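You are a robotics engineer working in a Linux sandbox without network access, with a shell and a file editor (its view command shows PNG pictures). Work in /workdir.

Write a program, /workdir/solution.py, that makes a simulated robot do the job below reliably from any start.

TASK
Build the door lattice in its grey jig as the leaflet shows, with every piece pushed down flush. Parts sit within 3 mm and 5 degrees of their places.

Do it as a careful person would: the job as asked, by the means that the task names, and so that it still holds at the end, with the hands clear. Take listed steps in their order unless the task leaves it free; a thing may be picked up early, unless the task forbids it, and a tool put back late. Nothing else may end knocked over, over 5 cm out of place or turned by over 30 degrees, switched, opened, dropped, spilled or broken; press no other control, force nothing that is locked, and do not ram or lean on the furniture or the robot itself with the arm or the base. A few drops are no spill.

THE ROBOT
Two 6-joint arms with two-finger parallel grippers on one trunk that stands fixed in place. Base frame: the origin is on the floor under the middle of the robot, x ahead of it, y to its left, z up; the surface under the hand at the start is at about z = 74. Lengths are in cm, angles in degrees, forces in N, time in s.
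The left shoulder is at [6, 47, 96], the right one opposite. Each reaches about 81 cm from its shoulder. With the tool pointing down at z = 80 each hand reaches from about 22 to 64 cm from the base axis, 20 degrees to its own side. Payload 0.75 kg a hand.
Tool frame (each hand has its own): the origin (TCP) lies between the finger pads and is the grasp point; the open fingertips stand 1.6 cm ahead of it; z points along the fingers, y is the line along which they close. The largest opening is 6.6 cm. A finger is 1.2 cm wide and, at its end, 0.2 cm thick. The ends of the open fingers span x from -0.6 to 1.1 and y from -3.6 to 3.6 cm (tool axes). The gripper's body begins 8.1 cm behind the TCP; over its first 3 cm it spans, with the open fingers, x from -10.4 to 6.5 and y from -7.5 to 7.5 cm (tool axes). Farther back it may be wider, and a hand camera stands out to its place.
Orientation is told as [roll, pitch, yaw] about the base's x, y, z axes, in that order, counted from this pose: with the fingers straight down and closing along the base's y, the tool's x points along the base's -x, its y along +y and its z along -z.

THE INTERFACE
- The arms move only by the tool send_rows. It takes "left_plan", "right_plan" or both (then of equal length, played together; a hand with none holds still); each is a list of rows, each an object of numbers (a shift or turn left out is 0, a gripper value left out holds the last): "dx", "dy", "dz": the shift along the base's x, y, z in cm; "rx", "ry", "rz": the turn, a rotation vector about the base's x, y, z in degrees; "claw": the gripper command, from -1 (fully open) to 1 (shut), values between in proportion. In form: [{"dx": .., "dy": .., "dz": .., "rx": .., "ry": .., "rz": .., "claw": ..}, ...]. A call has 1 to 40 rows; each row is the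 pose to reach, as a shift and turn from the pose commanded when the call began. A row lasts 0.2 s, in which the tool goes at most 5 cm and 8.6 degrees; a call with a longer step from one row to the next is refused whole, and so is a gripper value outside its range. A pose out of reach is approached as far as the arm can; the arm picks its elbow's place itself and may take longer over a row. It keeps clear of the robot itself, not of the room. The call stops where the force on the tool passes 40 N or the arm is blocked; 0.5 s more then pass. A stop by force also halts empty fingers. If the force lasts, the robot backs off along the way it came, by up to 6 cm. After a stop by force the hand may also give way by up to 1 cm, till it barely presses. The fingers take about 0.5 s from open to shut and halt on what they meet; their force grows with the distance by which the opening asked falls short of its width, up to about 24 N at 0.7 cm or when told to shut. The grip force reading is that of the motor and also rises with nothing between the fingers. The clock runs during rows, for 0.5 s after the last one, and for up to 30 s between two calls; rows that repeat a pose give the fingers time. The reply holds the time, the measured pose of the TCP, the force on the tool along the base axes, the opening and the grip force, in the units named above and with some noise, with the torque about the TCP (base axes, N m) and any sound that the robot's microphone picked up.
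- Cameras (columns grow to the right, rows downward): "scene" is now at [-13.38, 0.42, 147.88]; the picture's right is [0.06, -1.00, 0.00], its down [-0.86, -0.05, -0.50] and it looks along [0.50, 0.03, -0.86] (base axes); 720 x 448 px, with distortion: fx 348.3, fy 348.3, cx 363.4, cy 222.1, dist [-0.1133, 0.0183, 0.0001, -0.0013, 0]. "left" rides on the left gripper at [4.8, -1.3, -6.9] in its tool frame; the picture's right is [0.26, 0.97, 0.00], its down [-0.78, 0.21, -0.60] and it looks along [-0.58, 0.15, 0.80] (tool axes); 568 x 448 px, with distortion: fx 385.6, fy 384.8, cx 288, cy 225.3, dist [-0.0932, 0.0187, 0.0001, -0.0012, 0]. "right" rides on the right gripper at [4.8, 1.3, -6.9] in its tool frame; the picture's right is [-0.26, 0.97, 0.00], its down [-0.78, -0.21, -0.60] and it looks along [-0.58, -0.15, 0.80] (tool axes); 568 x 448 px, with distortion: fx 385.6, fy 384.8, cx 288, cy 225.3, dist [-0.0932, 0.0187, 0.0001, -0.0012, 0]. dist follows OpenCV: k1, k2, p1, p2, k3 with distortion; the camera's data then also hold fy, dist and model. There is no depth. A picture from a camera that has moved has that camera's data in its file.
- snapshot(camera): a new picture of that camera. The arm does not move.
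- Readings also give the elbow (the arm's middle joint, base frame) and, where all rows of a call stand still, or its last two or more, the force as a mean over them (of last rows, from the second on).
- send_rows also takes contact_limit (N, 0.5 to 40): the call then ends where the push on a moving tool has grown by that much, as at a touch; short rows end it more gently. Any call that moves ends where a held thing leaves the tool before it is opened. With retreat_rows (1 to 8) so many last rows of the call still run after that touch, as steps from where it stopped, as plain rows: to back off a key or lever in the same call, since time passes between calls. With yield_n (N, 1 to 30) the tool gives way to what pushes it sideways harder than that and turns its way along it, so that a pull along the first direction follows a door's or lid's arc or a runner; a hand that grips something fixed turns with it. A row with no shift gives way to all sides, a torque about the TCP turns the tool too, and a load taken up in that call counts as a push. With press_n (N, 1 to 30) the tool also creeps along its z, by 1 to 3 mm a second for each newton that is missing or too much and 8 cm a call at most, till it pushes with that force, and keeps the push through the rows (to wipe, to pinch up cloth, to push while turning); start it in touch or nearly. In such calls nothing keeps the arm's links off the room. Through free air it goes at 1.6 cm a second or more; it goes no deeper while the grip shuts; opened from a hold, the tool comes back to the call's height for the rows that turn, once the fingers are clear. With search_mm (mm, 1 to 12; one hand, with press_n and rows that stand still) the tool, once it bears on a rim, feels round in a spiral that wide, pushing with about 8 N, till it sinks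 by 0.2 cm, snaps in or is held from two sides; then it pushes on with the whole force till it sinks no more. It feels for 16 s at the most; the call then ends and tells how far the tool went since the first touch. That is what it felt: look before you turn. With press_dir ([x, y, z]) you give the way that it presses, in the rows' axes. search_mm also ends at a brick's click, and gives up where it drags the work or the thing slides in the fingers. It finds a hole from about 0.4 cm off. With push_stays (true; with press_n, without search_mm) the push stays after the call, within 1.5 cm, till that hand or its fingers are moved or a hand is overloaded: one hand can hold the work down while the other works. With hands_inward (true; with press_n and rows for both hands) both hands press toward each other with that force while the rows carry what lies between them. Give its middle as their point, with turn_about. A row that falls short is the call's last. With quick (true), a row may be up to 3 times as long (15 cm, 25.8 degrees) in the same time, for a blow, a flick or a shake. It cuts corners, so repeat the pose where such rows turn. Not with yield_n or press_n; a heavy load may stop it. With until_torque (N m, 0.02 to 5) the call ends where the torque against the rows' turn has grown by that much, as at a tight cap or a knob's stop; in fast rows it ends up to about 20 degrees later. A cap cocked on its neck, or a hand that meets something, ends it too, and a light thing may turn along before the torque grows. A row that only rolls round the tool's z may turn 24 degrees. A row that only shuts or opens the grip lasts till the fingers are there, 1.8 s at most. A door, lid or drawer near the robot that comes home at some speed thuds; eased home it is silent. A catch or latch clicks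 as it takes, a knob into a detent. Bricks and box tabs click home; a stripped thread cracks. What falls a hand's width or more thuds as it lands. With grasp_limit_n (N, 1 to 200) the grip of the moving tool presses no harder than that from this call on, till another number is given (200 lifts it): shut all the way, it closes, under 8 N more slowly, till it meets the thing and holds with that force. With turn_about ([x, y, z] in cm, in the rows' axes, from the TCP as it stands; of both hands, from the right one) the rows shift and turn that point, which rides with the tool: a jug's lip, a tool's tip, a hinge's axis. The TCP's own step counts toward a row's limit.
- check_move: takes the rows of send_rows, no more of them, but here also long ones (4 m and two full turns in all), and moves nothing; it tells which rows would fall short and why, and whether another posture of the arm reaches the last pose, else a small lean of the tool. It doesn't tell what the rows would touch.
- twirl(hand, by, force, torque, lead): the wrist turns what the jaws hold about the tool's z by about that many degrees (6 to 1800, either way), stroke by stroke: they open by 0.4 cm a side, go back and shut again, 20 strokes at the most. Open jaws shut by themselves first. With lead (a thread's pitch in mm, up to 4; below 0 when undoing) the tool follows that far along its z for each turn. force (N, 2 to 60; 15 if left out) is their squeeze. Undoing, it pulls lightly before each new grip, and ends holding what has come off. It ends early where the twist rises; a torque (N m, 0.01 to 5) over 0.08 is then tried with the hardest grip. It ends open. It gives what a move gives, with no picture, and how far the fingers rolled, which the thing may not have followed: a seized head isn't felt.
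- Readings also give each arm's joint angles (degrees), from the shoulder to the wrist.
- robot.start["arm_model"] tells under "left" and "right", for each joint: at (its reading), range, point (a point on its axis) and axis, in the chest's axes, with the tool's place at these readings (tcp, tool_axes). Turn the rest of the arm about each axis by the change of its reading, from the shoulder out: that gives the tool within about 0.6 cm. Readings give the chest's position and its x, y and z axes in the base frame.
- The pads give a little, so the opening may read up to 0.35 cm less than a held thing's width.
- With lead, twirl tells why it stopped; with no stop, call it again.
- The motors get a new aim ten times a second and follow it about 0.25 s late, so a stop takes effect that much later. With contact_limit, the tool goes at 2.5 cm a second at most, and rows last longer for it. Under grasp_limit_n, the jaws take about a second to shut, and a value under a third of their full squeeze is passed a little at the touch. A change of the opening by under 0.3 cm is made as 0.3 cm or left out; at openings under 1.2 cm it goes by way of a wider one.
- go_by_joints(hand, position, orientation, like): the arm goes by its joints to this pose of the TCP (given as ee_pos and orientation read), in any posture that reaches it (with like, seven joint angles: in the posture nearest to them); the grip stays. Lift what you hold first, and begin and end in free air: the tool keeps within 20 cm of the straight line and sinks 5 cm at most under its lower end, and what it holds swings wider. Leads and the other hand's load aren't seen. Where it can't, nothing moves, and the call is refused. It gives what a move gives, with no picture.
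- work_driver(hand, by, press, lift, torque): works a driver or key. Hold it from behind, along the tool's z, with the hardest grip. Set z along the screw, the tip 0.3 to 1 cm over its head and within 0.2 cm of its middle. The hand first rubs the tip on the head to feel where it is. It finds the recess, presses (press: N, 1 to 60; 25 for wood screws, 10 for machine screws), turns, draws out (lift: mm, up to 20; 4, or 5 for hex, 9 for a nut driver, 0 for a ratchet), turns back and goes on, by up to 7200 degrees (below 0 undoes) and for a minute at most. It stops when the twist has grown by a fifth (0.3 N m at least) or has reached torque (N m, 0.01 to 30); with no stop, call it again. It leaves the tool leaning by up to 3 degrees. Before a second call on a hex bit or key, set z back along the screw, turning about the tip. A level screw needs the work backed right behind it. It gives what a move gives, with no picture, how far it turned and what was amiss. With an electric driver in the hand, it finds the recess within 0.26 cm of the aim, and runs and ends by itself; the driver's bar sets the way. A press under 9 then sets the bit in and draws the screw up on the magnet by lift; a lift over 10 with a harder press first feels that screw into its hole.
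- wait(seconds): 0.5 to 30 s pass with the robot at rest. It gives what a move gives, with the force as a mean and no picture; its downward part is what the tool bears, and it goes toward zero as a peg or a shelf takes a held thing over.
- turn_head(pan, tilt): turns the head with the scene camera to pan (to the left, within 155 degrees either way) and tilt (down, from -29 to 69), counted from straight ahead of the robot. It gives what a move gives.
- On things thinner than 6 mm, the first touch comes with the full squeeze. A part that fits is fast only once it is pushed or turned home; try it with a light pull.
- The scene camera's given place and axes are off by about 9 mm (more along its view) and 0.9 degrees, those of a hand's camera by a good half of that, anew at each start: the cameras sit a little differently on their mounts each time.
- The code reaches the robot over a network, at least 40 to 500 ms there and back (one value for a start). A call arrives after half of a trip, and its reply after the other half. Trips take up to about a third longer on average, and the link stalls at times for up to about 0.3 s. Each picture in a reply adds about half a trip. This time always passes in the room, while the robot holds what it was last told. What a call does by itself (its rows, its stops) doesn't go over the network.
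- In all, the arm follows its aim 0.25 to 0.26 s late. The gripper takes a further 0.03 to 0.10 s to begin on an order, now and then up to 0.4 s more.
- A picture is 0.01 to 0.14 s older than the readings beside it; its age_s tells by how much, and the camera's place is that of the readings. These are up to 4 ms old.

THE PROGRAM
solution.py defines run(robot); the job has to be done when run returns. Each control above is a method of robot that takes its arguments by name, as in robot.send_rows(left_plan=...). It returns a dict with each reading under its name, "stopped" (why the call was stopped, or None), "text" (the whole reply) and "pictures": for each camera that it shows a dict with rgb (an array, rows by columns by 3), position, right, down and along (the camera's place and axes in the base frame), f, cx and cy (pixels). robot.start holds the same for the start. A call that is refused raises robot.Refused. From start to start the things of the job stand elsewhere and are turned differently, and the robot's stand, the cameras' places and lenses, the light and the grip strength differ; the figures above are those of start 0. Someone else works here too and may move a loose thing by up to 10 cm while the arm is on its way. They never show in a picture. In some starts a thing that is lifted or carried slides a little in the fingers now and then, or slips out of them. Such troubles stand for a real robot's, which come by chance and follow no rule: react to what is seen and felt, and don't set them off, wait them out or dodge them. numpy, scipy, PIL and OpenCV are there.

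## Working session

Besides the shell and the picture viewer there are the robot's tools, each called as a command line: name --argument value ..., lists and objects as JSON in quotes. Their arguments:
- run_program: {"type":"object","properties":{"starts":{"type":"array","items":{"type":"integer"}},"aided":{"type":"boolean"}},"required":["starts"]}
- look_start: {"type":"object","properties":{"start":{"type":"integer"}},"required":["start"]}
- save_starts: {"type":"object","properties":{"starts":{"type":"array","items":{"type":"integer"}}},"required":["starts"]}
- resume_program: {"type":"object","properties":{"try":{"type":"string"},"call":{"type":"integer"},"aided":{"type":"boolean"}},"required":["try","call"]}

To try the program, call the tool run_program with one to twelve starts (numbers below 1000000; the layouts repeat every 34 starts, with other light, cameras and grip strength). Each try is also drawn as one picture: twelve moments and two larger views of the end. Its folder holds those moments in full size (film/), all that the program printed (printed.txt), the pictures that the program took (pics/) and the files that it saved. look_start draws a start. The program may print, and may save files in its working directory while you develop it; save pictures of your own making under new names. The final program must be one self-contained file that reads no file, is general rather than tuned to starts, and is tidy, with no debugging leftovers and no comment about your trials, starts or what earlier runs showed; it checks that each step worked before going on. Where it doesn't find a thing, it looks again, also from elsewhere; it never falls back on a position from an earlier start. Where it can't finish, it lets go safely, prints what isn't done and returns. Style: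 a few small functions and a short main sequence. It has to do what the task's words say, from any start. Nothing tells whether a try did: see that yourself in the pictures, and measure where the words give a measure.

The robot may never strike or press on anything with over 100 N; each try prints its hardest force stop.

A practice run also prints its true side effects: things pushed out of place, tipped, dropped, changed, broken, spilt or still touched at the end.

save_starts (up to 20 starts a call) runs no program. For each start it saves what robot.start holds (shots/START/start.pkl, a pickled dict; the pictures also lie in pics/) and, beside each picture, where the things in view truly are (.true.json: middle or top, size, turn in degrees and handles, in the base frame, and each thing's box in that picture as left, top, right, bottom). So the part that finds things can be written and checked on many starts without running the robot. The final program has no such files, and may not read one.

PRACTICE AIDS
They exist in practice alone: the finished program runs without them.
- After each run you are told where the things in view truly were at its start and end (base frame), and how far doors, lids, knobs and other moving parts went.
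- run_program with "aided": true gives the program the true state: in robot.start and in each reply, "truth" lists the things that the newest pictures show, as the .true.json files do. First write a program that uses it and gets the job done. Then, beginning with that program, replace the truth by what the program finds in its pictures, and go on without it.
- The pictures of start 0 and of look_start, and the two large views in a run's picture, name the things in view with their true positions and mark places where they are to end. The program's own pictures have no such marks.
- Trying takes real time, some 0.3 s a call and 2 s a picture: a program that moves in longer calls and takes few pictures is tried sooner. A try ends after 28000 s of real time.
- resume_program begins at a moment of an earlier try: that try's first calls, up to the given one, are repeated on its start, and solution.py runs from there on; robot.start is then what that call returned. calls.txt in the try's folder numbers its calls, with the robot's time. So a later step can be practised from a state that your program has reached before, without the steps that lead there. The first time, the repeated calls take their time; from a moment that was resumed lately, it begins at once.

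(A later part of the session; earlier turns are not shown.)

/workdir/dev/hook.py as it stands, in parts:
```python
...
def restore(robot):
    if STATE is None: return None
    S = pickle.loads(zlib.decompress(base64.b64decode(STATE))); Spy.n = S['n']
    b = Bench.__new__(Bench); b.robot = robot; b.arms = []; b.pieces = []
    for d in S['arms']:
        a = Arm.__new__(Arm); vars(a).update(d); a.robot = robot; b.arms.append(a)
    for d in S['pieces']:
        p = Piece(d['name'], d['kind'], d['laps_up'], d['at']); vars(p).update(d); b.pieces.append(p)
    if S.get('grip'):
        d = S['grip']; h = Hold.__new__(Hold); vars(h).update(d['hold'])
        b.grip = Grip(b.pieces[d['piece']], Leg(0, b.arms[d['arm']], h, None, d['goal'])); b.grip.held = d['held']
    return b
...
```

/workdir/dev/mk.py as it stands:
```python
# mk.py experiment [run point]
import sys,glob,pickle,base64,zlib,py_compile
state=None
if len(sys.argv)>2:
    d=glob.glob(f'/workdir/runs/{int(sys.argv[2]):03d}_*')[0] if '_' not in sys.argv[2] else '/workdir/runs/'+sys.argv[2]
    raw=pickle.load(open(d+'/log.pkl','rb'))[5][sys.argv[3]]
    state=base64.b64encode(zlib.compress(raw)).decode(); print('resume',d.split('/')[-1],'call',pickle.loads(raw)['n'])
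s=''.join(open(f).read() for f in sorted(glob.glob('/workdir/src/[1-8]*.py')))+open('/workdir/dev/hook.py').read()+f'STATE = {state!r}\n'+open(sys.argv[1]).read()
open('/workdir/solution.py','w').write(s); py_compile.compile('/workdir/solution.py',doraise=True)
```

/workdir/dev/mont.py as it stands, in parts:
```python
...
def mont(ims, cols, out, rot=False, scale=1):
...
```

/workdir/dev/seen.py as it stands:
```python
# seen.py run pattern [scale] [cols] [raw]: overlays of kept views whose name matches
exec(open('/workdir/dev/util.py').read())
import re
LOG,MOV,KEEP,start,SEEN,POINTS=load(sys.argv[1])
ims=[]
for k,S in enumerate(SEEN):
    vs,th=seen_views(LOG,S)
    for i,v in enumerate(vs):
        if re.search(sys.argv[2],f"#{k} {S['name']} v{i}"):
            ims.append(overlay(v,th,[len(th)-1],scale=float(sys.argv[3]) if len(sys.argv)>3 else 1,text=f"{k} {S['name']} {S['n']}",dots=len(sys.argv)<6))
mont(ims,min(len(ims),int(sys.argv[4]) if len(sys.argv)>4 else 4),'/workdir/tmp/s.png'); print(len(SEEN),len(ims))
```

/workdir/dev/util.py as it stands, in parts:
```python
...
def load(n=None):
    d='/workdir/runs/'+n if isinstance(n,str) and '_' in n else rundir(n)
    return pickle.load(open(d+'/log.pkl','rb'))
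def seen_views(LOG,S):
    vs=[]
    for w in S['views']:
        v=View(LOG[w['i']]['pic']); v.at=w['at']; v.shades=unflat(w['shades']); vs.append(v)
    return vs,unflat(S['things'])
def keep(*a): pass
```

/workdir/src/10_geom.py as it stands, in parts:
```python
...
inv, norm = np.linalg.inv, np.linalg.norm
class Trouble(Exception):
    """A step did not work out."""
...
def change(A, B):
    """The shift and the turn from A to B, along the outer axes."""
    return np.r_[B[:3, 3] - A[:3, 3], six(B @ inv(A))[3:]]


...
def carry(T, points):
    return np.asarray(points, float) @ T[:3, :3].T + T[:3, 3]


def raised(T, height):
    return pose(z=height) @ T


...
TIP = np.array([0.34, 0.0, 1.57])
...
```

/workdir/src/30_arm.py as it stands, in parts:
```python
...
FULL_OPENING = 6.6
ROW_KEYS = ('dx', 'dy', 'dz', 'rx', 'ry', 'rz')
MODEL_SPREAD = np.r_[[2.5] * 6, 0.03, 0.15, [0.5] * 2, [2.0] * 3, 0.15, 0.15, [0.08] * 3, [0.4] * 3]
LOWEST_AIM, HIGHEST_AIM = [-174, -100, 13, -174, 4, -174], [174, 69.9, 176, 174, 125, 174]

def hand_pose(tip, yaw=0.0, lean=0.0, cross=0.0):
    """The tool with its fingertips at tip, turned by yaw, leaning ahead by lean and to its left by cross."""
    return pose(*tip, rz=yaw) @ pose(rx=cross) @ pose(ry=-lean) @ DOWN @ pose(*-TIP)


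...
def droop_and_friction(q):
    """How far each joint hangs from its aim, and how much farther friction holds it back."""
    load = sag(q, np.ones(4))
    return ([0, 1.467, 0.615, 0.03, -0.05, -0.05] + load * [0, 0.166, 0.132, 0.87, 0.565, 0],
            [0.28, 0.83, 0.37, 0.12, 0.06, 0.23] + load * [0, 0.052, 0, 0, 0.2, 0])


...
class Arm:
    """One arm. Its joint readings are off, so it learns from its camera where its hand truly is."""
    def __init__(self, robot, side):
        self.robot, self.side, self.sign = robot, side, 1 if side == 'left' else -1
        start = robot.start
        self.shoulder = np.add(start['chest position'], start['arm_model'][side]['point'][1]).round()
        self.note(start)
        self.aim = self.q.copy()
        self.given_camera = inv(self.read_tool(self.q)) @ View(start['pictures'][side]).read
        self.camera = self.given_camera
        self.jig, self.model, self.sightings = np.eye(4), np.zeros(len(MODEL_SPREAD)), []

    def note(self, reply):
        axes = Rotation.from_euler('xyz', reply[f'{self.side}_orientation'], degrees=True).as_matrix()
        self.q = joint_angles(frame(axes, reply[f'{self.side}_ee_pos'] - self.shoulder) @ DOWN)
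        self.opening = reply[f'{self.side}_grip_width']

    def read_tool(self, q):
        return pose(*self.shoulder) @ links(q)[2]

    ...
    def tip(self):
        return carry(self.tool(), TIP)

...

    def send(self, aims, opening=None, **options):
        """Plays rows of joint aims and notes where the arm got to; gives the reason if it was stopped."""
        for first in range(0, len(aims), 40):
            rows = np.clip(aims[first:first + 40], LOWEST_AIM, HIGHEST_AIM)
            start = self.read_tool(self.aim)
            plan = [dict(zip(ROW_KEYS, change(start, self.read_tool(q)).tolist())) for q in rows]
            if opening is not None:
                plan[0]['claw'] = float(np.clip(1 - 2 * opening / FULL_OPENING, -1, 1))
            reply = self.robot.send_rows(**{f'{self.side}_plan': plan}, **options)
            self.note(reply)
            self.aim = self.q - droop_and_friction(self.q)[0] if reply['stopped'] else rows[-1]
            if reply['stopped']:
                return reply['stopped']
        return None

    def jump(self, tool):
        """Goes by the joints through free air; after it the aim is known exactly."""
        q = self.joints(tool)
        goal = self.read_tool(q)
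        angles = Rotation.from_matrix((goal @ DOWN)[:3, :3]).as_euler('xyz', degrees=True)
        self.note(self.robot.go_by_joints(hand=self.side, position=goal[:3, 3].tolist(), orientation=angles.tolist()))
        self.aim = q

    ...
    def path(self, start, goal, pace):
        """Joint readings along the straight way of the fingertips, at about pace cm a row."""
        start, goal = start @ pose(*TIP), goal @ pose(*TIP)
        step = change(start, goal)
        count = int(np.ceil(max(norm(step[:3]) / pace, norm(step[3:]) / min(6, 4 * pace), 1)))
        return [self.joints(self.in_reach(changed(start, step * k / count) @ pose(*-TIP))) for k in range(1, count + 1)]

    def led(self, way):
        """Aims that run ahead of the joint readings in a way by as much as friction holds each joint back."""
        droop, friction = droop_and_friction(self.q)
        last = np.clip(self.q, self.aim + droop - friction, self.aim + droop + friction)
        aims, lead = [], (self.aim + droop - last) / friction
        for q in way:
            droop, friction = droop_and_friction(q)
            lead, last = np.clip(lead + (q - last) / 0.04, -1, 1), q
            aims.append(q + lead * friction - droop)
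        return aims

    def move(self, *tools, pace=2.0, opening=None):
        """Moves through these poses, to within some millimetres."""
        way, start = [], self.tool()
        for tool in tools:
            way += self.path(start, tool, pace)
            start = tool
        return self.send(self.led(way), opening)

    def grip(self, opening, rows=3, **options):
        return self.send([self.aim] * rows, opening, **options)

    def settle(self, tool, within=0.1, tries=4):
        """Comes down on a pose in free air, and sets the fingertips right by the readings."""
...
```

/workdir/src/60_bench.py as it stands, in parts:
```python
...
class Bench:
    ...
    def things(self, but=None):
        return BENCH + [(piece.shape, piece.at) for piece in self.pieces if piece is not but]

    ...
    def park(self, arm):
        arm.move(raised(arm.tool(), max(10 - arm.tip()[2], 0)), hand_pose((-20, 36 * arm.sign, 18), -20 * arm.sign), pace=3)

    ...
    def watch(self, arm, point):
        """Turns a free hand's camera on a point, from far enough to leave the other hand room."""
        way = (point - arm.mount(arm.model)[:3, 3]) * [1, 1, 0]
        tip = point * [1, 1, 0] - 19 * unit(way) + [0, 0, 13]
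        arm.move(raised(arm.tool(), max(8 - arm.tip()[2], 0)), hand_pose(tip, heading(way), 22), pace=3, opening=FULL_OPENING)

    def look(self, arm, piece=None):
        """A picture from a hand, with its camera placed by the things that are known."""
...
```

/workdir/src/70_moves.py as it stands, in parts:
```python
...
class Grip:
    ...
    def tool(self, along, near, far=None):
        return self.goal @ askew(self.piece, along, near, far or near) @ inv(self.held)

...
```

View /workdir/tmp/s.png

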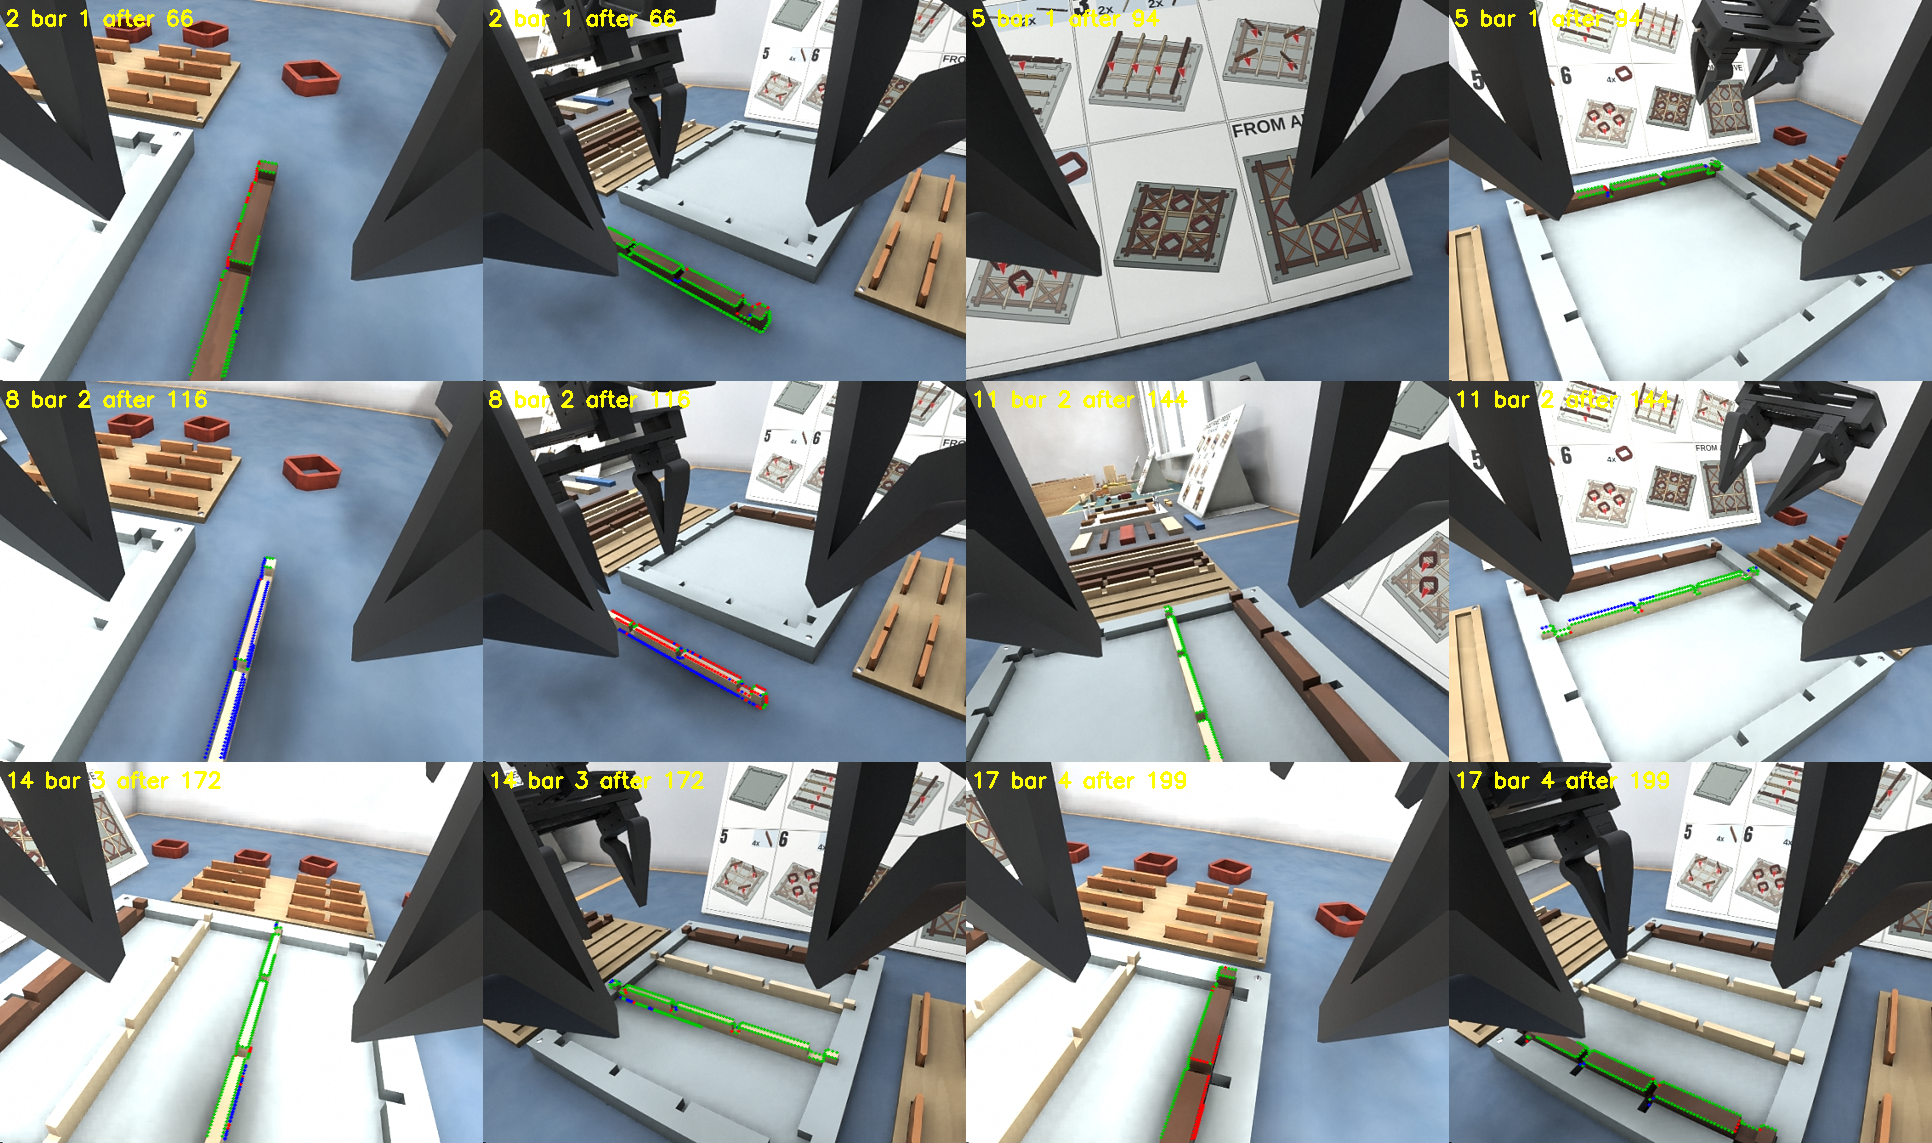

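```bash
cd /workdir && sed -i 's/^FIRST, LAST = .*/FIRST, LAST = 4, 8/' dev/e6.py && python3 dev/mk.py dev/e6.py 18 done4
```

```text
resume 018_start0 call 199
```

resume_program --try "018_start0" --call 199

```text
start 0: the program crashed; ended at 726 s after 142 calls; force stops 1, the hardest at 40 N; side effects: lt high3 is still touched; picture: runs/019_start0/film.png
truly, at the start (base frame, cm): 
truly, at the end (base frame, cm): 
d in row 7 (right hand): the arm was blocked; the commanded pose is now the measured one
   SAYS 336 stops so far: 3, the hardest at 40 N
   SAYS 336 stopped in row 7 (right hand): the arm was blocked; the commanded pose is now the measured one
      settle [-15.96  10.95  -1.  ]
   SAYS 337 stops so far: 3, the hardest at 40 N
   STOP 338 stopped in row 6 (right hand): the arm was blocked; the commanded pose is now the measured one
   SAYS 338 stops so far: 4, the hardest at 40 N
   SAYS 338 stopped in row 6 (right hand): the arm was blocked; the commanded pose is now the measured one
      settle [-16.05  11.13  -1.03]
   SAYS 339 stops so far: 4, the hardest at 40 N
   STOP 340 stopped in row 26 (right hand): the arm was blocked; the commanded pose is now the measured one
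   SAYS 340 stops so far: 5, the hardest at 40 N
   SAYS 340 stopped in row 26 (right hand): the arm was blocked; the commanded pose is now the measured one
      settle [-15.49  11.61  -0.98]
Traceback (most recent call last):
  File "solution.py", line 989, in run
    try: main(Spy(robot))
         ~~~~^^^^^^^^^^^^
  File "solution.py", line 1023, in main
    while not trip(b, p): pass
              ~~~~^^^^^^
  File "solution.py", line 1007, in trip
    finish(b, p, grip, g.last)
    ~~~~~~^^^^^^^^^^^^^^^^^^^^
  File "solution.py", line 1011, in finish
    (seating(p, grip.hold) if last else set_down)(grip)
    ~~~~~~~~~~~~~~~~~~~~~~~~~~~~~~~~~~~~~~~~~~~~~^^^^^^
  File "solution.py", line 928, in seat_upper_bar
    if grip.go((0, (0, 1.1)), (0.55, (0, 0.9)), (-0.55, (0, 0.7)), (0.3, (0, 0.6)), (0, (0, 0.6))) < 1.0:
       ~~~~~~~^^^^^^^^^^^^^^^^^^^^^^^^^^^^^^^^^^^^^^^^^^^^^^^^^^^^^^^^^^^^^^^^^^^^^^^^^^^^^^^^^^^^
  File "solution.py", line 878, in go
    self.arm.send(self.arm.led(way))
    ~~~~~~~~~~~~~^^^^^^^^^^^^^^^^^^^
  File "solution.py", line 553, in send
    reply = self.robot.send_rows(**{f'{self.side}_plan': plan}, **options)
  File "solution.py", line 959, in call
    r = getattr(s.robot, name)(**kw); Spy.n += 1
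Refused: row 1 steps farther than a row can; nothing moved
```

```bash
cd /workdir && grep -v "look\|settle" runs/019_start0/printed.txt | cut -c1-150; python3 dev/seen.py 19 'after' 0.85
```

```text
bar 5 left (0, 0, 0, 20, 1.2) True
      at grasp [-0.19  0.08 -0.08  0.35  0.47  0.  ]
      gripped 1.12 [-0.09  0.03 -0.02  0.12 -0.07 -0.38]
POINT bar 5 held 212
      go [0.  0.  0.6] [ 0.22 -0.09  1.35 -0.19 -0.31  0.03]
      go [0.  0.  0.6] [ 0.23 -0.11  1.33 -0.1  -0.31 -0.04]
      go [0.  0.  0.6] [ 0.24 -0.09  1.32 -0.   -0.31  0.09]
      go [0.  0.  0.7 0.  0.7] [ 0.07 -0.1   0.77  0.01  0.08 -0.19]
POINT done5 226
bar 6 left (6.7, 0.0, 180, 20, 0.6) True
      at grasp [ 0.06 -0.01 -0.08 -0.16 -0.13 -0.  ]
      gripped 0.53 [-0.08  0.03 -0.06 -0.05 -0.14  0.22]
POINT bar 6 held 239
      go [0.  0.  0.6] [-0.01  0.05  0.79  0.18  0.13  0.11]
      go [0.   0.   0.73 0.   0.73] [ 0.07 -0.1   0.72 -0.1  -0.05 -0.18]
POINT done6 251
bar 7 left (0, 0, 0, 10, 0.6) False
      at grasp [ 0.02 -0.04 -0.02  0.16  0.1   0.11]
      gripped 0.53 [ 0.    0.07 -0.04 -0.09 -0.1   0.28]
POINT bar 7 stop 264
      go [ 0.    0.   -0.15] [ 0.12  0.02  0.03  0.01 -0.22 -0.06]
bar 7 right (5.2, 0.0, 180, 10, 0.6) True
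      at grasp [ 0.    0.07 -0.04  0.09 -0.05 -0.  ]
      gripped 0.53 [-0.03  0.04 -0.04  0.14 -0.24  0.12]
POINT bar 7 held 286
      go [0.  0.  0.6] [-0.08  0.03  0.85 -0.34  0.36 -0.26]
      go [0.   0.   0.69 0.   0.69] [ 0.    0.03  0.71  0.05  0.14 -0.31]
POINT done7 298
bar 8 left (0, 0, 0, 10, 1.2) False
      at grasp [-0.04  0.04 -0.04  0.22  0.18 -0.06]
      gripped 1.12 [ 0.01  0.07 -0.07  0.04  0.01  0.11]
POINT bar 8 stop 311
      go [ 0.    0.   -0.15] [-0.   -0.01  0.01  0.02  0.19 -0.16]
bar 8 right (0, 0, 0, 10, 1.2) True
      at grasp [ 0.08  0.12 -0.03  0.   -0.1  -0.05]
      gripped 1.12 [-0.06 -0.24 -0.17  0.31 -0.29 -0.04]
   STOP 331 stopped in row 13 (right hand): the force on the tool passed its limit at 40 N (the readings are from after the stop); the commanded pose 
   SAYS 331 stops so far: 1, the hardest at 40 N
   SAYS 331 stopped in row 13 (right hand): the force on the tool passed its limit at 40 N (the readings are from after the stop); the commanded pose 
   SAYS 332 stops so far: 1, the hardest at 40 N
POINT bar 8 held 333
   STOP 334 stopped in row 40 (right hand): the arm was blocked; the commanded pose is now the measured one
   SAYS 334 stops so far: 2, the hardest at 40 N
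   SAYS 334 stopped in row 40 (right hand): the arm was blocked; the commanded pose is now the measured one
   SAYS 335 stops so far: 2, the hardest at 40 N
   STOP 336 stopped in row 7 (right hand): the arm was blocked; the commanded pose is now the measured one
   SAYS 336 stops so far: 3, the hardest at 40 N
   SAYS 336 stopped in row 7 (right hand): the arm was blocked; the commanded pose is now the measured one
   SAYS 337 stops so far: 3, the hardest at 40 N
   STOP 338 stopped in row 6 (right hand): the arm was blocked; the commanded pose is now the measured one
   SAYS 338 stops so far: 4, the hardest at 40 N
   SAYS 338 stopped in row 6 (right hand): the arm was blocked; the commanded pose is now the measured one
   SAYS 339 stops so far: 4, the hardest at 40 N
   STOP 340 stopped in row 26 (right hand): the arm was blocked; the commanded pose is now the measured one
   SAYS 340 stops so far: 5, the hardest at 40 N
   SAYS 340 stopped in row 26 (right hand): the arm was blocked; the commanded pose is now the measured one
Traceback (most recent call last):
  File "solution.py", line 989, in run
    try: main(Spy(robot))
         ~~~~^^^^^^^^^^^^
  File "solution.py", line 1023, in main
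    while not trip(b, p): pass
              ~~~~^^^^^^
  File "solution.py", line 1007, in trip
    finish(b, p, grip, g.last)
    ~~~~~~^^^^^^^^^^^^^^^^^^^^
  File "solution.py", line 1011, in finish
    (seating(p, grip.hold) if last else set_down)(grip)
    ~~~~~~~~~~~~~~~~~~~~~~~~~~~~~~~~~~~~~~~~~~~~~^^^^^^
  File "solution.py", line 928, in seat_upper_bar
    if grip.go((0, (0, 1.1)), (0.55, (0, 0.9)), (-0.55, (0, 0.7)), (0.3, (0, 0.6)), (0, (0, 0.6))) < 1.0:
       ~~~~~~~^^^^^^^^^^^^^^^^^^^^^^^^^^^^^^^^^^^^^^^^^^^^^^^^^^^^^^^^^^^^^^^^^^^^^^^^^^^^^^^^^^^^
  File "solution.py", line 878, in go
    self.arm.send(self.arm.led(way))
    ~~~~~~~~~~~~~^^^^^^^^^^^^^^^^^^^
  File "solution.py", line 553, in send
    reply = self.robot.send_rows(**{f'{self.side}_plan': plan}, **options)
  File "solution.py", line 959, in call
    r = getattr(s.robot, name)(**kw); Spy.n += 1
Refused: row 1 steps farther than a row can; nothing moved
17 10
```

View /workdir/tmp/s.png

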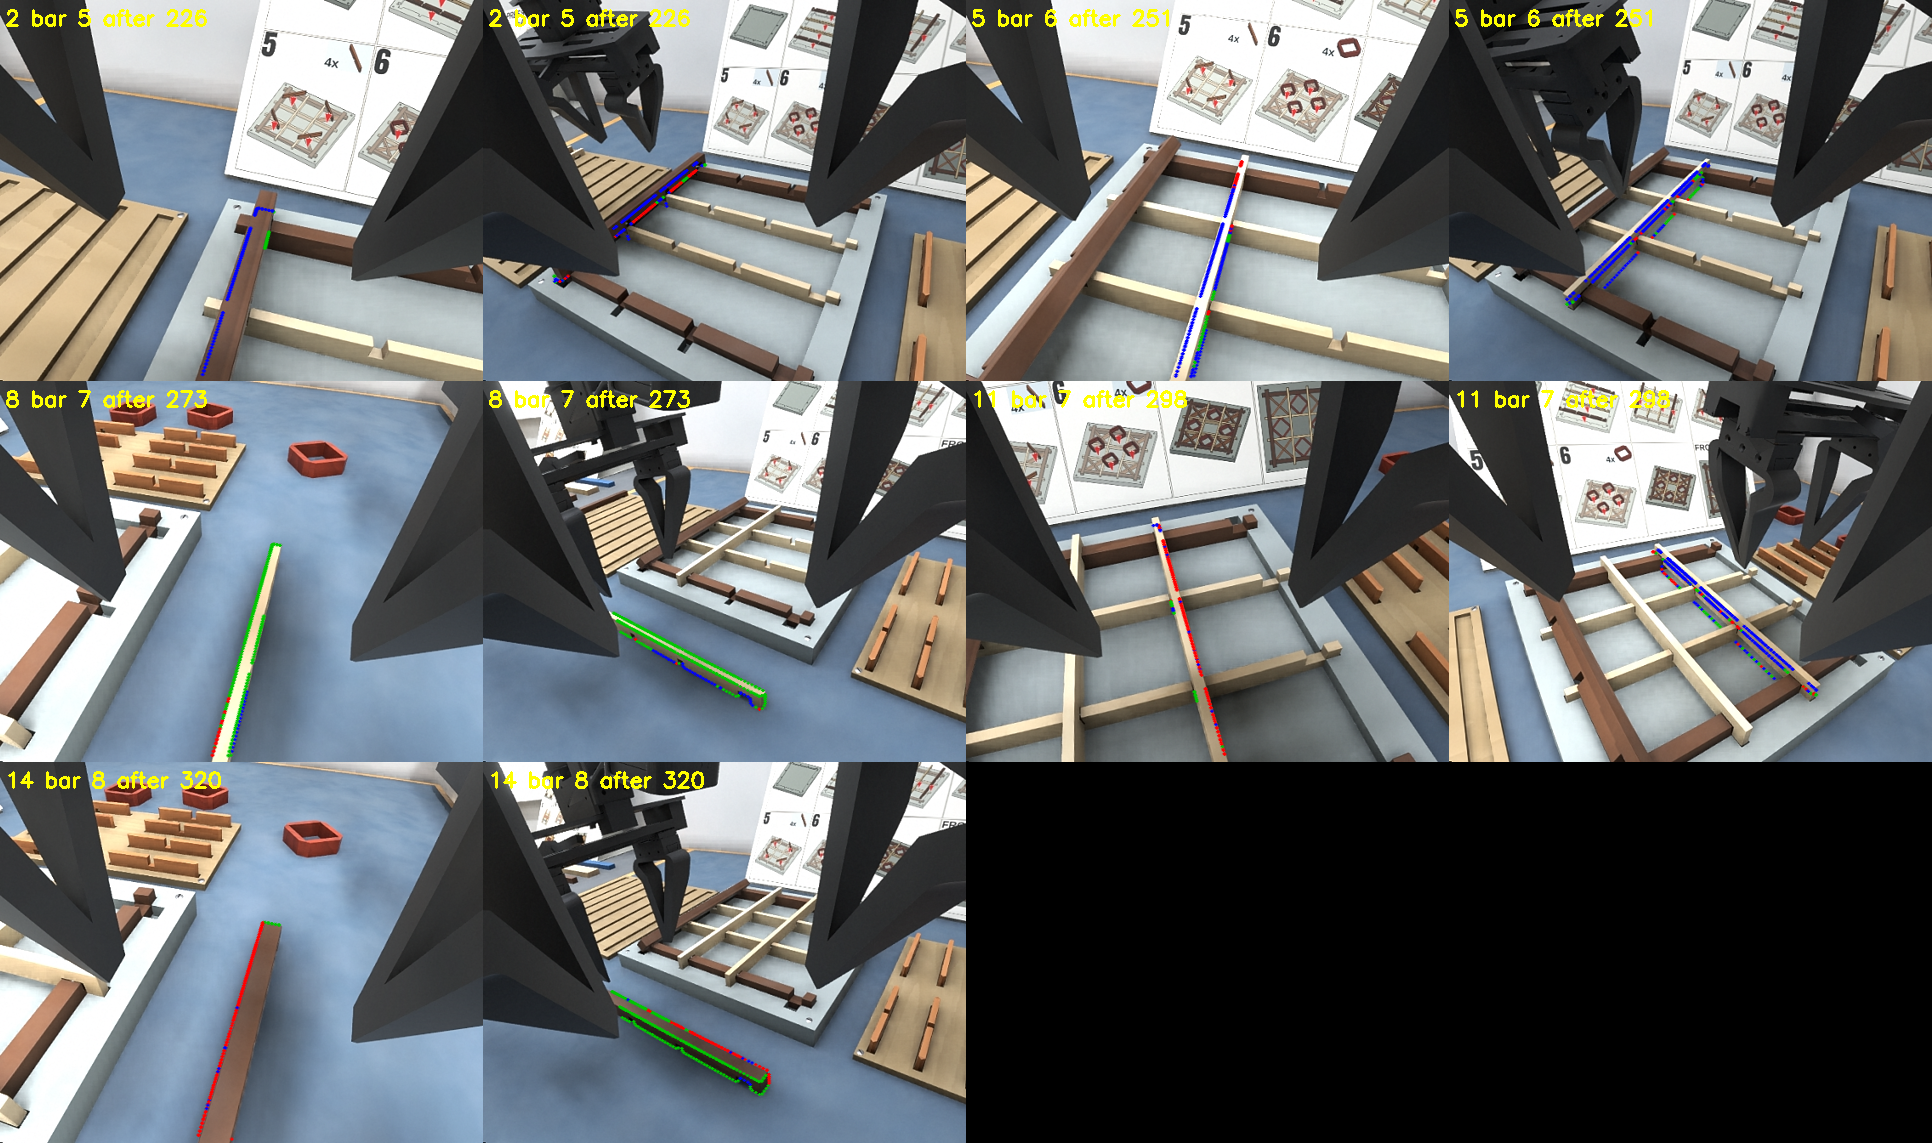

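```bash
cd /workdir && ls runs/019_start0/film; python3 - <<'EOF'
exec(open('/workdir/dev/util.py').read())
LOG,MOV,KEEP,start,SEEN,POINTS=load(19)
ims=[]
for k,i in ((2,0),(11,0),(11,1)):
    vs,th=seen_views(LOG,SEEN[k]); ims.append(cv2.resize(vs[i].rgb[::-1,::-1,::-1][120:448,60:500],None,fx=2.1,fy=2.1,interpolation=cv2.INTER_CUBIC))
f=sorted(glob.glob('runs/019_start0/film/*'))
ims.append(cv2.resize(cv2.imread(f[-1]),(924,600)))
mont(ims,2,'tmp/s.png')
EOF
```

```text
00_76s.png
01_99s.png
02_118s.png
03_152s.png
04_186s.png
05_235s.png
06_280s.png
07_353s.png
08_415s.png
09_523s.png
10_614s.png
11_726s.png
```

View /workdir/tmp/s.png

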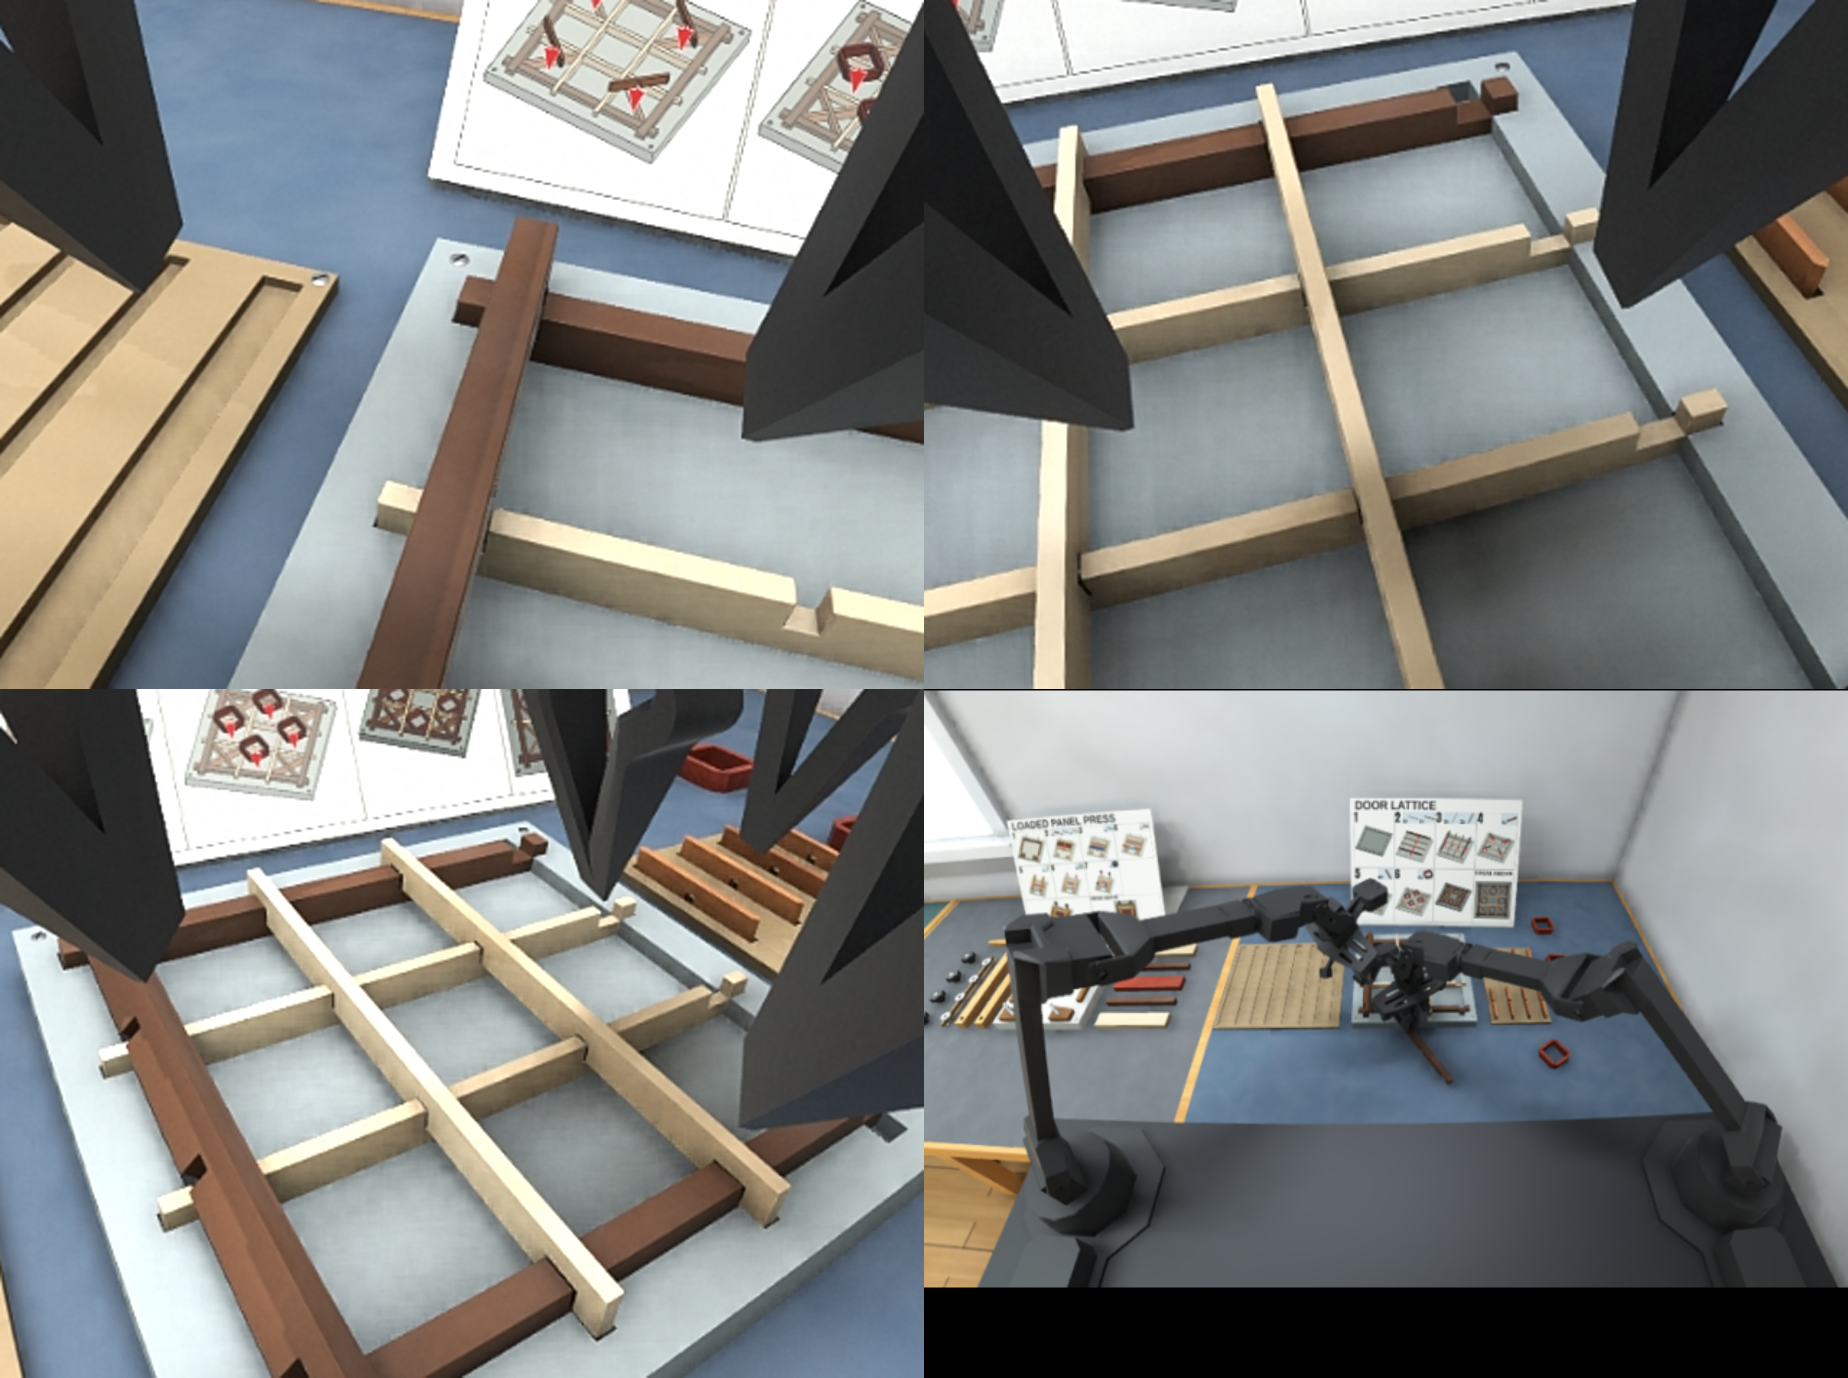

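```bash
cd /workdir && cat > dev/e7.py <<'EOF'
def see(b, tag, p, arms):
    vs = [b.look(a, p) for a in arms]
    keep(tag, vs, b.things(p) + [(p.shape, p.at)])
def main(robot):
    b = restore(robot)
    L, R = b.arms
    b.park(R); b.watch(R, np.array([0., 2, 0]))
    for p, y in ((b.pieces[4], 10.2), (b.pieces[5], 3.3)):
        def T(z): return hand_pose((0 - 0.0, y, z), -35, 25)
        L.move(raised(L.tool(), 0.1), T(6), opening=0)
        L.settle(T(2.4), 0.12)
        want = T(2.4)
        for z in (1.0, 0.4, -0.3, -1.2, -2.2):
            L.send(L.led(L.path(want, T(z), 0.2))); want = T(z)
            print(z, L.tip(), np.array(MOV[-1]['r']['left_wrist_force']))
            if z in (1.0, -0.3, -2.2): see(b, f'{p.name} {z}', p, [R])
        L.move(T(5), pace=0.5)
EOF
python3 dev/mk.py dev/e7.py 19 done7
```

```text
resume 019_start0 call 298
```

resume_program --try "019_start0" --call 298

```text
start 0: the program crashed; ended at 643 s after 19 calls; force stops 0; side effects: lt high0 is still touched; picture: runs/020_start0/film.png
truly, at the start (base frame, cm): 
truly, at the end (base frame, cm): 
      settle [ 0.06 -0.02  0.16]
      settle [-0.1   0.04 -0.34]
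      settle [ 0.04 -0.15  0.02]
      settle [ 0.09 -0.04  0.19]
1.0 [ 0.3  10.23  1.73] [-3.7  4.8  9. ]
    look right 0.57 [ 0.02 -0.   -0.01 -0.07 -0.08 -0.02]
0.4 [ 0.53 10.33  1.61] [-3.5  4.5 11.8]
-0.3 [ 0.87 10.45  1.42] [-8.1  9.4 15.3]
    look right 0.57 [ 0.03 -0.   -0.02 -0.09 -0.05 -0.03]
-1.2 [ 1.5  10.83  1.04] [-10.   12.7  18. ]
-2.2 [ 2.1  11.05  0.77] [-16.2  18.6  22.1]
    look right 0.56 [ 0.05 -0.01 -0.03 -0.1  -0.12  0.01]
Traceback (most recent call last):
  File "solution.py", line 989, in run
    try: main(Spy(robot))
         ~~~~^^^^^^^^^^^^
  File "solution.py", line 1008, in main
    L.move(T(5), pace=0.5)
    ~~~~~~^^^^^^^^^^^^^^^^
  File "solution.py", line 602, in move
    return self.send(self.led(way), opening)
           ~~~~~~~~~^^^^^^^^^^^^^^^^^^^^^^^^
  File "solution.py", line 553, in send
    reply = self.robot.send_rows(**{f'{self.side}_plan': plan}, **options)
  File "solution.py", line 959, in call
    r = getattr(s.robot, name)(**kw); Spy.n += 1
Refused: row 1 steps farther than a row can; nothing moved
```

```bash
cd /workdir && python3 dev/seen.py 20 '.' 1.1 3 raw
```

```text
3 3
```

View /workdir/tmp/s.png

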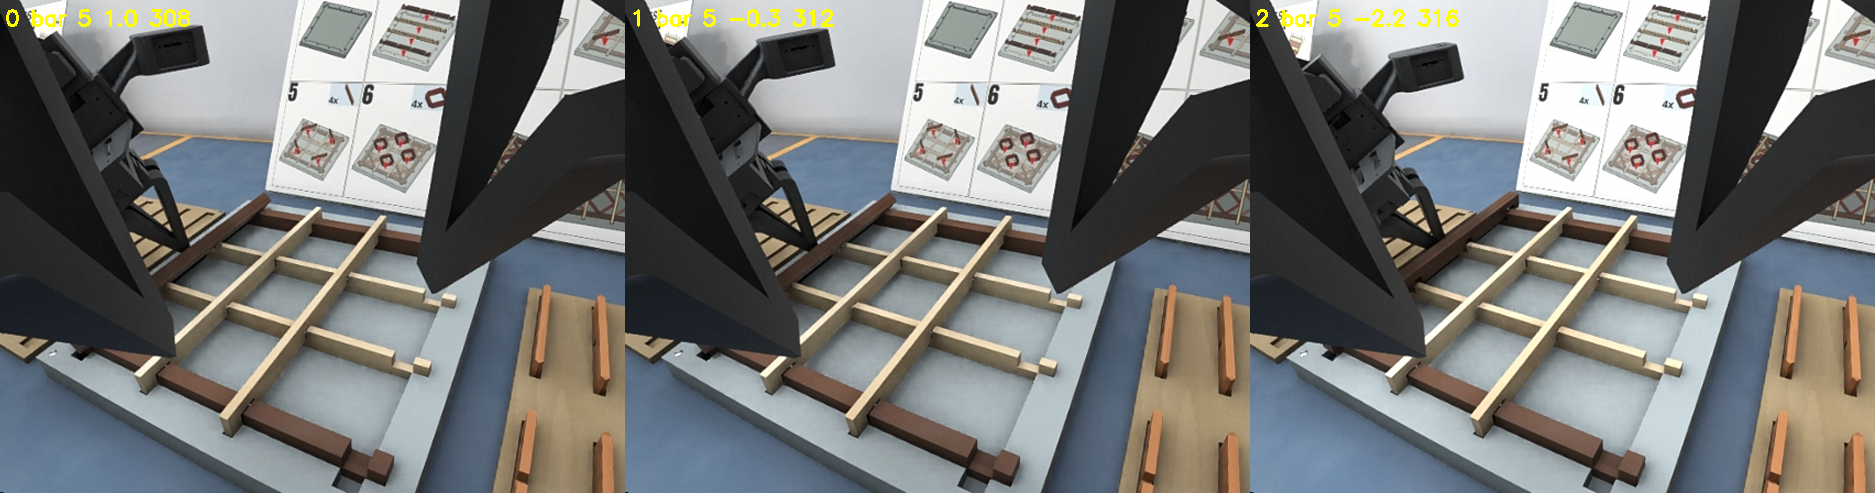

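```bash
cd /workdir && python3 - <<'EOF'
s=open('src/30_arm.py').read()
s=s.replace('''LOWEST_AIM,''','''SOFTNESS = np.array([0.18, 0.18, 0.18, 0.87, 0.57, 2.0])
LOWEST_AIM,''',1)
i=s.index("    def send("); j=s.index("    def jump(")
s=s[:i]+'''    def send(self, aims, opening=None, **options):
        """Plays rows of joint aims and notes where the arm got to."""
        rows = [self.aim]
        for aim in np.clip(aims, LOWEST_AIM, HIGHEST_AIM):
            step = change(self.read_tool(rows[-1]), self.read_tool(aim))
            rows += list(np.linspace(rows[-1], aim, int(max(norm(step[:3]) / 4, norm(step[3:]) / 7.5)) + 2)[1:])
        for first in range(1, len(rows), 40):
            start, batch = self.read_tool(self.aim), rows[first:first + 40]
            plan = [dict(zip(ROW_KEYS, change(start, self.read_tool(q)).tolist())) for q in batch]
            if opening is not None:
                plan[0]['claw'] = float(np.clip(1 - 2 * opening / FULL_OPENING, -1, 1))
            reply = self.robot.send_rows(**{f'{self.side}_plan': plan}, **options)
            self.note(reply)
            self.aim = self.q if reply['stopped'] else batch[-1]
            if reply['stopped']:
                raise Trouble(f'the {self.side} arm was stopped')

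'''+s[j:]
i=s.index("    def led("); j=s.index("    def move(")
s=s[:i]+'''    def led(self, way, force=None):
        """Aims that run ahead of the joint readings in a way by as much as friction holds each joint back.

        With a force (N), they run farther ahead, so that the fingertips come to push like that."""
        droop, friction = droop_and_friction(self.q)
        aims, last, strain = [], self.q, self.strain
        lead = np.clip((self.aim - strain + droop - last) / friction, -1, 1)
        self.strain = np.zeros(6) if force is None else SOFTNESS * self.torques(way[-1], force)
        for k, q in enumerate(way):
            droop, friction = droop_and_friction(q)
            lead, last = np.clip(lead + (q - last) / 0.04, -1, 1), q
            aims.append(q + lead * friction - droop + strain + (self.strain - strain) * min((k + 1) / min(len(way), 4), 1))
        return aims

    def torques(self, q, force):
        tips = [carry(self.tool(q + step), TIP) for step in np.r_[np.zeros((1, 6)), np.eye(6)] * np.degrees(0.001)]
        return 10 * (tips[1:] - tips[0]) @ force

'''+s[j:]
s=s.replace("        self.aim = self.q.copy()\n","        self.aim, self.strain = self.q.copy(), np.zeros(6)\n")
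s=s.replace("        return self.send(self.led(way), opening)","        self.send(self.led(way), opening)").replace("        return self.send([self.aim] * rows","        self.send([self.aim] * rows")
open('src/30_arm.py','w').write(s)
s=open('dev/hook.py').read()
s=s.replace("a = Arm.__new__(Arm); vars(a).update(d);","a = Arm.__new__(Arm); a.strain = np.zeros(6); vars(a).update(d);")
open('dev/hook.py','w').write(s)
EOF
cat > dev/e7.py <<'EOF'
def see(b, tag, p, arms):
    vs = [b.look(a, p) for a in arms]
    keep(tag, vs, b.things(p) + [(p.shape, p.at)])
def main(robot):
    b = restore(robot)
    L, R = b.arms
    b.park(R); b.watch(R, np.array([-1., -2, 0]))
    for p, x, y in ((b.pieces[5], 0, 3.3), (b.pieces[6], -1, -3.3)):
        def T(z): return hand_pose((x, y, z), -45, 40)
        L.move(raised(L.tool(), 0.1), T(6), opening=0)
        L.settle(T(2.4), 0.12)
        L.move(T(1.2), pace=0.15)
        print('touch', L.tip(), np.array(MOV[-1]['r']['left_wrist_force']))
        for f in (2, 4, 8, 12, 18):
            z = L.tip()[2]
            L.send(L.led(L.path(T(z + 0.1), T(z - 0.1), 0.05), (0, 0, -f)))
            print(f, L.tip(), np.array(MOV[-1]['r']['left_wrist_force']))
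            if f in (2, 8, 18): see(b, f'{p.name} {f}', p, [R])
        L.move(T(5), pace=0.5)
EOF
python3 dev/mk.py dev/e7.py 19 done7
```

```text
resume 019_start0 call 298
```

resume_program --try "019_start0" --call 298

```text
start 0: the program crashed; ended at 637 s after 14 calls; force stops 1, the hardest at 40 N; side effects: none; picture: runs/021_start0/film.png
truly, at the start (base frame, cm): 
truly, at the end (base frame, cm): 
      settle [0.01 0.01 0.01]
touch [0.22 3.44 1.57] [-4.4  4.3  6.1]
2 [0.16 3.51 1.42] [-1.2  2.8  6.6]
    look right 0.67 [ 0.03  0.01  0.    0.   -0.1  -0.02]
4 [0.25 3.63 1.3 ] [-6.7  9.3  8.3]
8 [0.28 3.62 1.23] [-10.6  12.1  12.1]
    look right 0.67 [ 0.03  0.01 -0.02 -0.01 -0.09 -0.01]
12 [-0.19  4.14 -0.53] [-1.3  3.7  8.9]
   STOP 312 stopped in row 4 (left hand): the force on the tool passed its limit at 40 N (the readings are from after the stop); the commanded pose is now the measured one
   SAYS 312 stops so far: 1, the hardest at 40 N
   SAYS 312 stopped in row 4 (left hand): the force on the tool passed its limit at 40 N (the readings are from after the stop); the commanded pose is now the measured one
Traceback (most recent call last):
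  File "solution.py", line 999, in run
    try: main(Spy(robot))
         ~~~~^^^^^^^^^^^^
  File "solution.py", line 1017, in main
    L.send(L.led(L.path(T(z + 0.1), T(z - 0.1), 0.05), (0, 0, -f)))
    ~~~~~~^^^^^^^^^^^^^^^^^^^^^^^^^^^^^^^^^^^^^^^^^^^^^^^^^^^^^^^^^
  File "solution.py", line 561, in send
    raise Trouble(f'the {self.side} arm was stopped')
<run_path>.Trouble: the left arm was stopped
```

```bash
cd /workdir && python3 dev/seen.py 21 '.' 1.1 3 raw
```

```text
2 2
```

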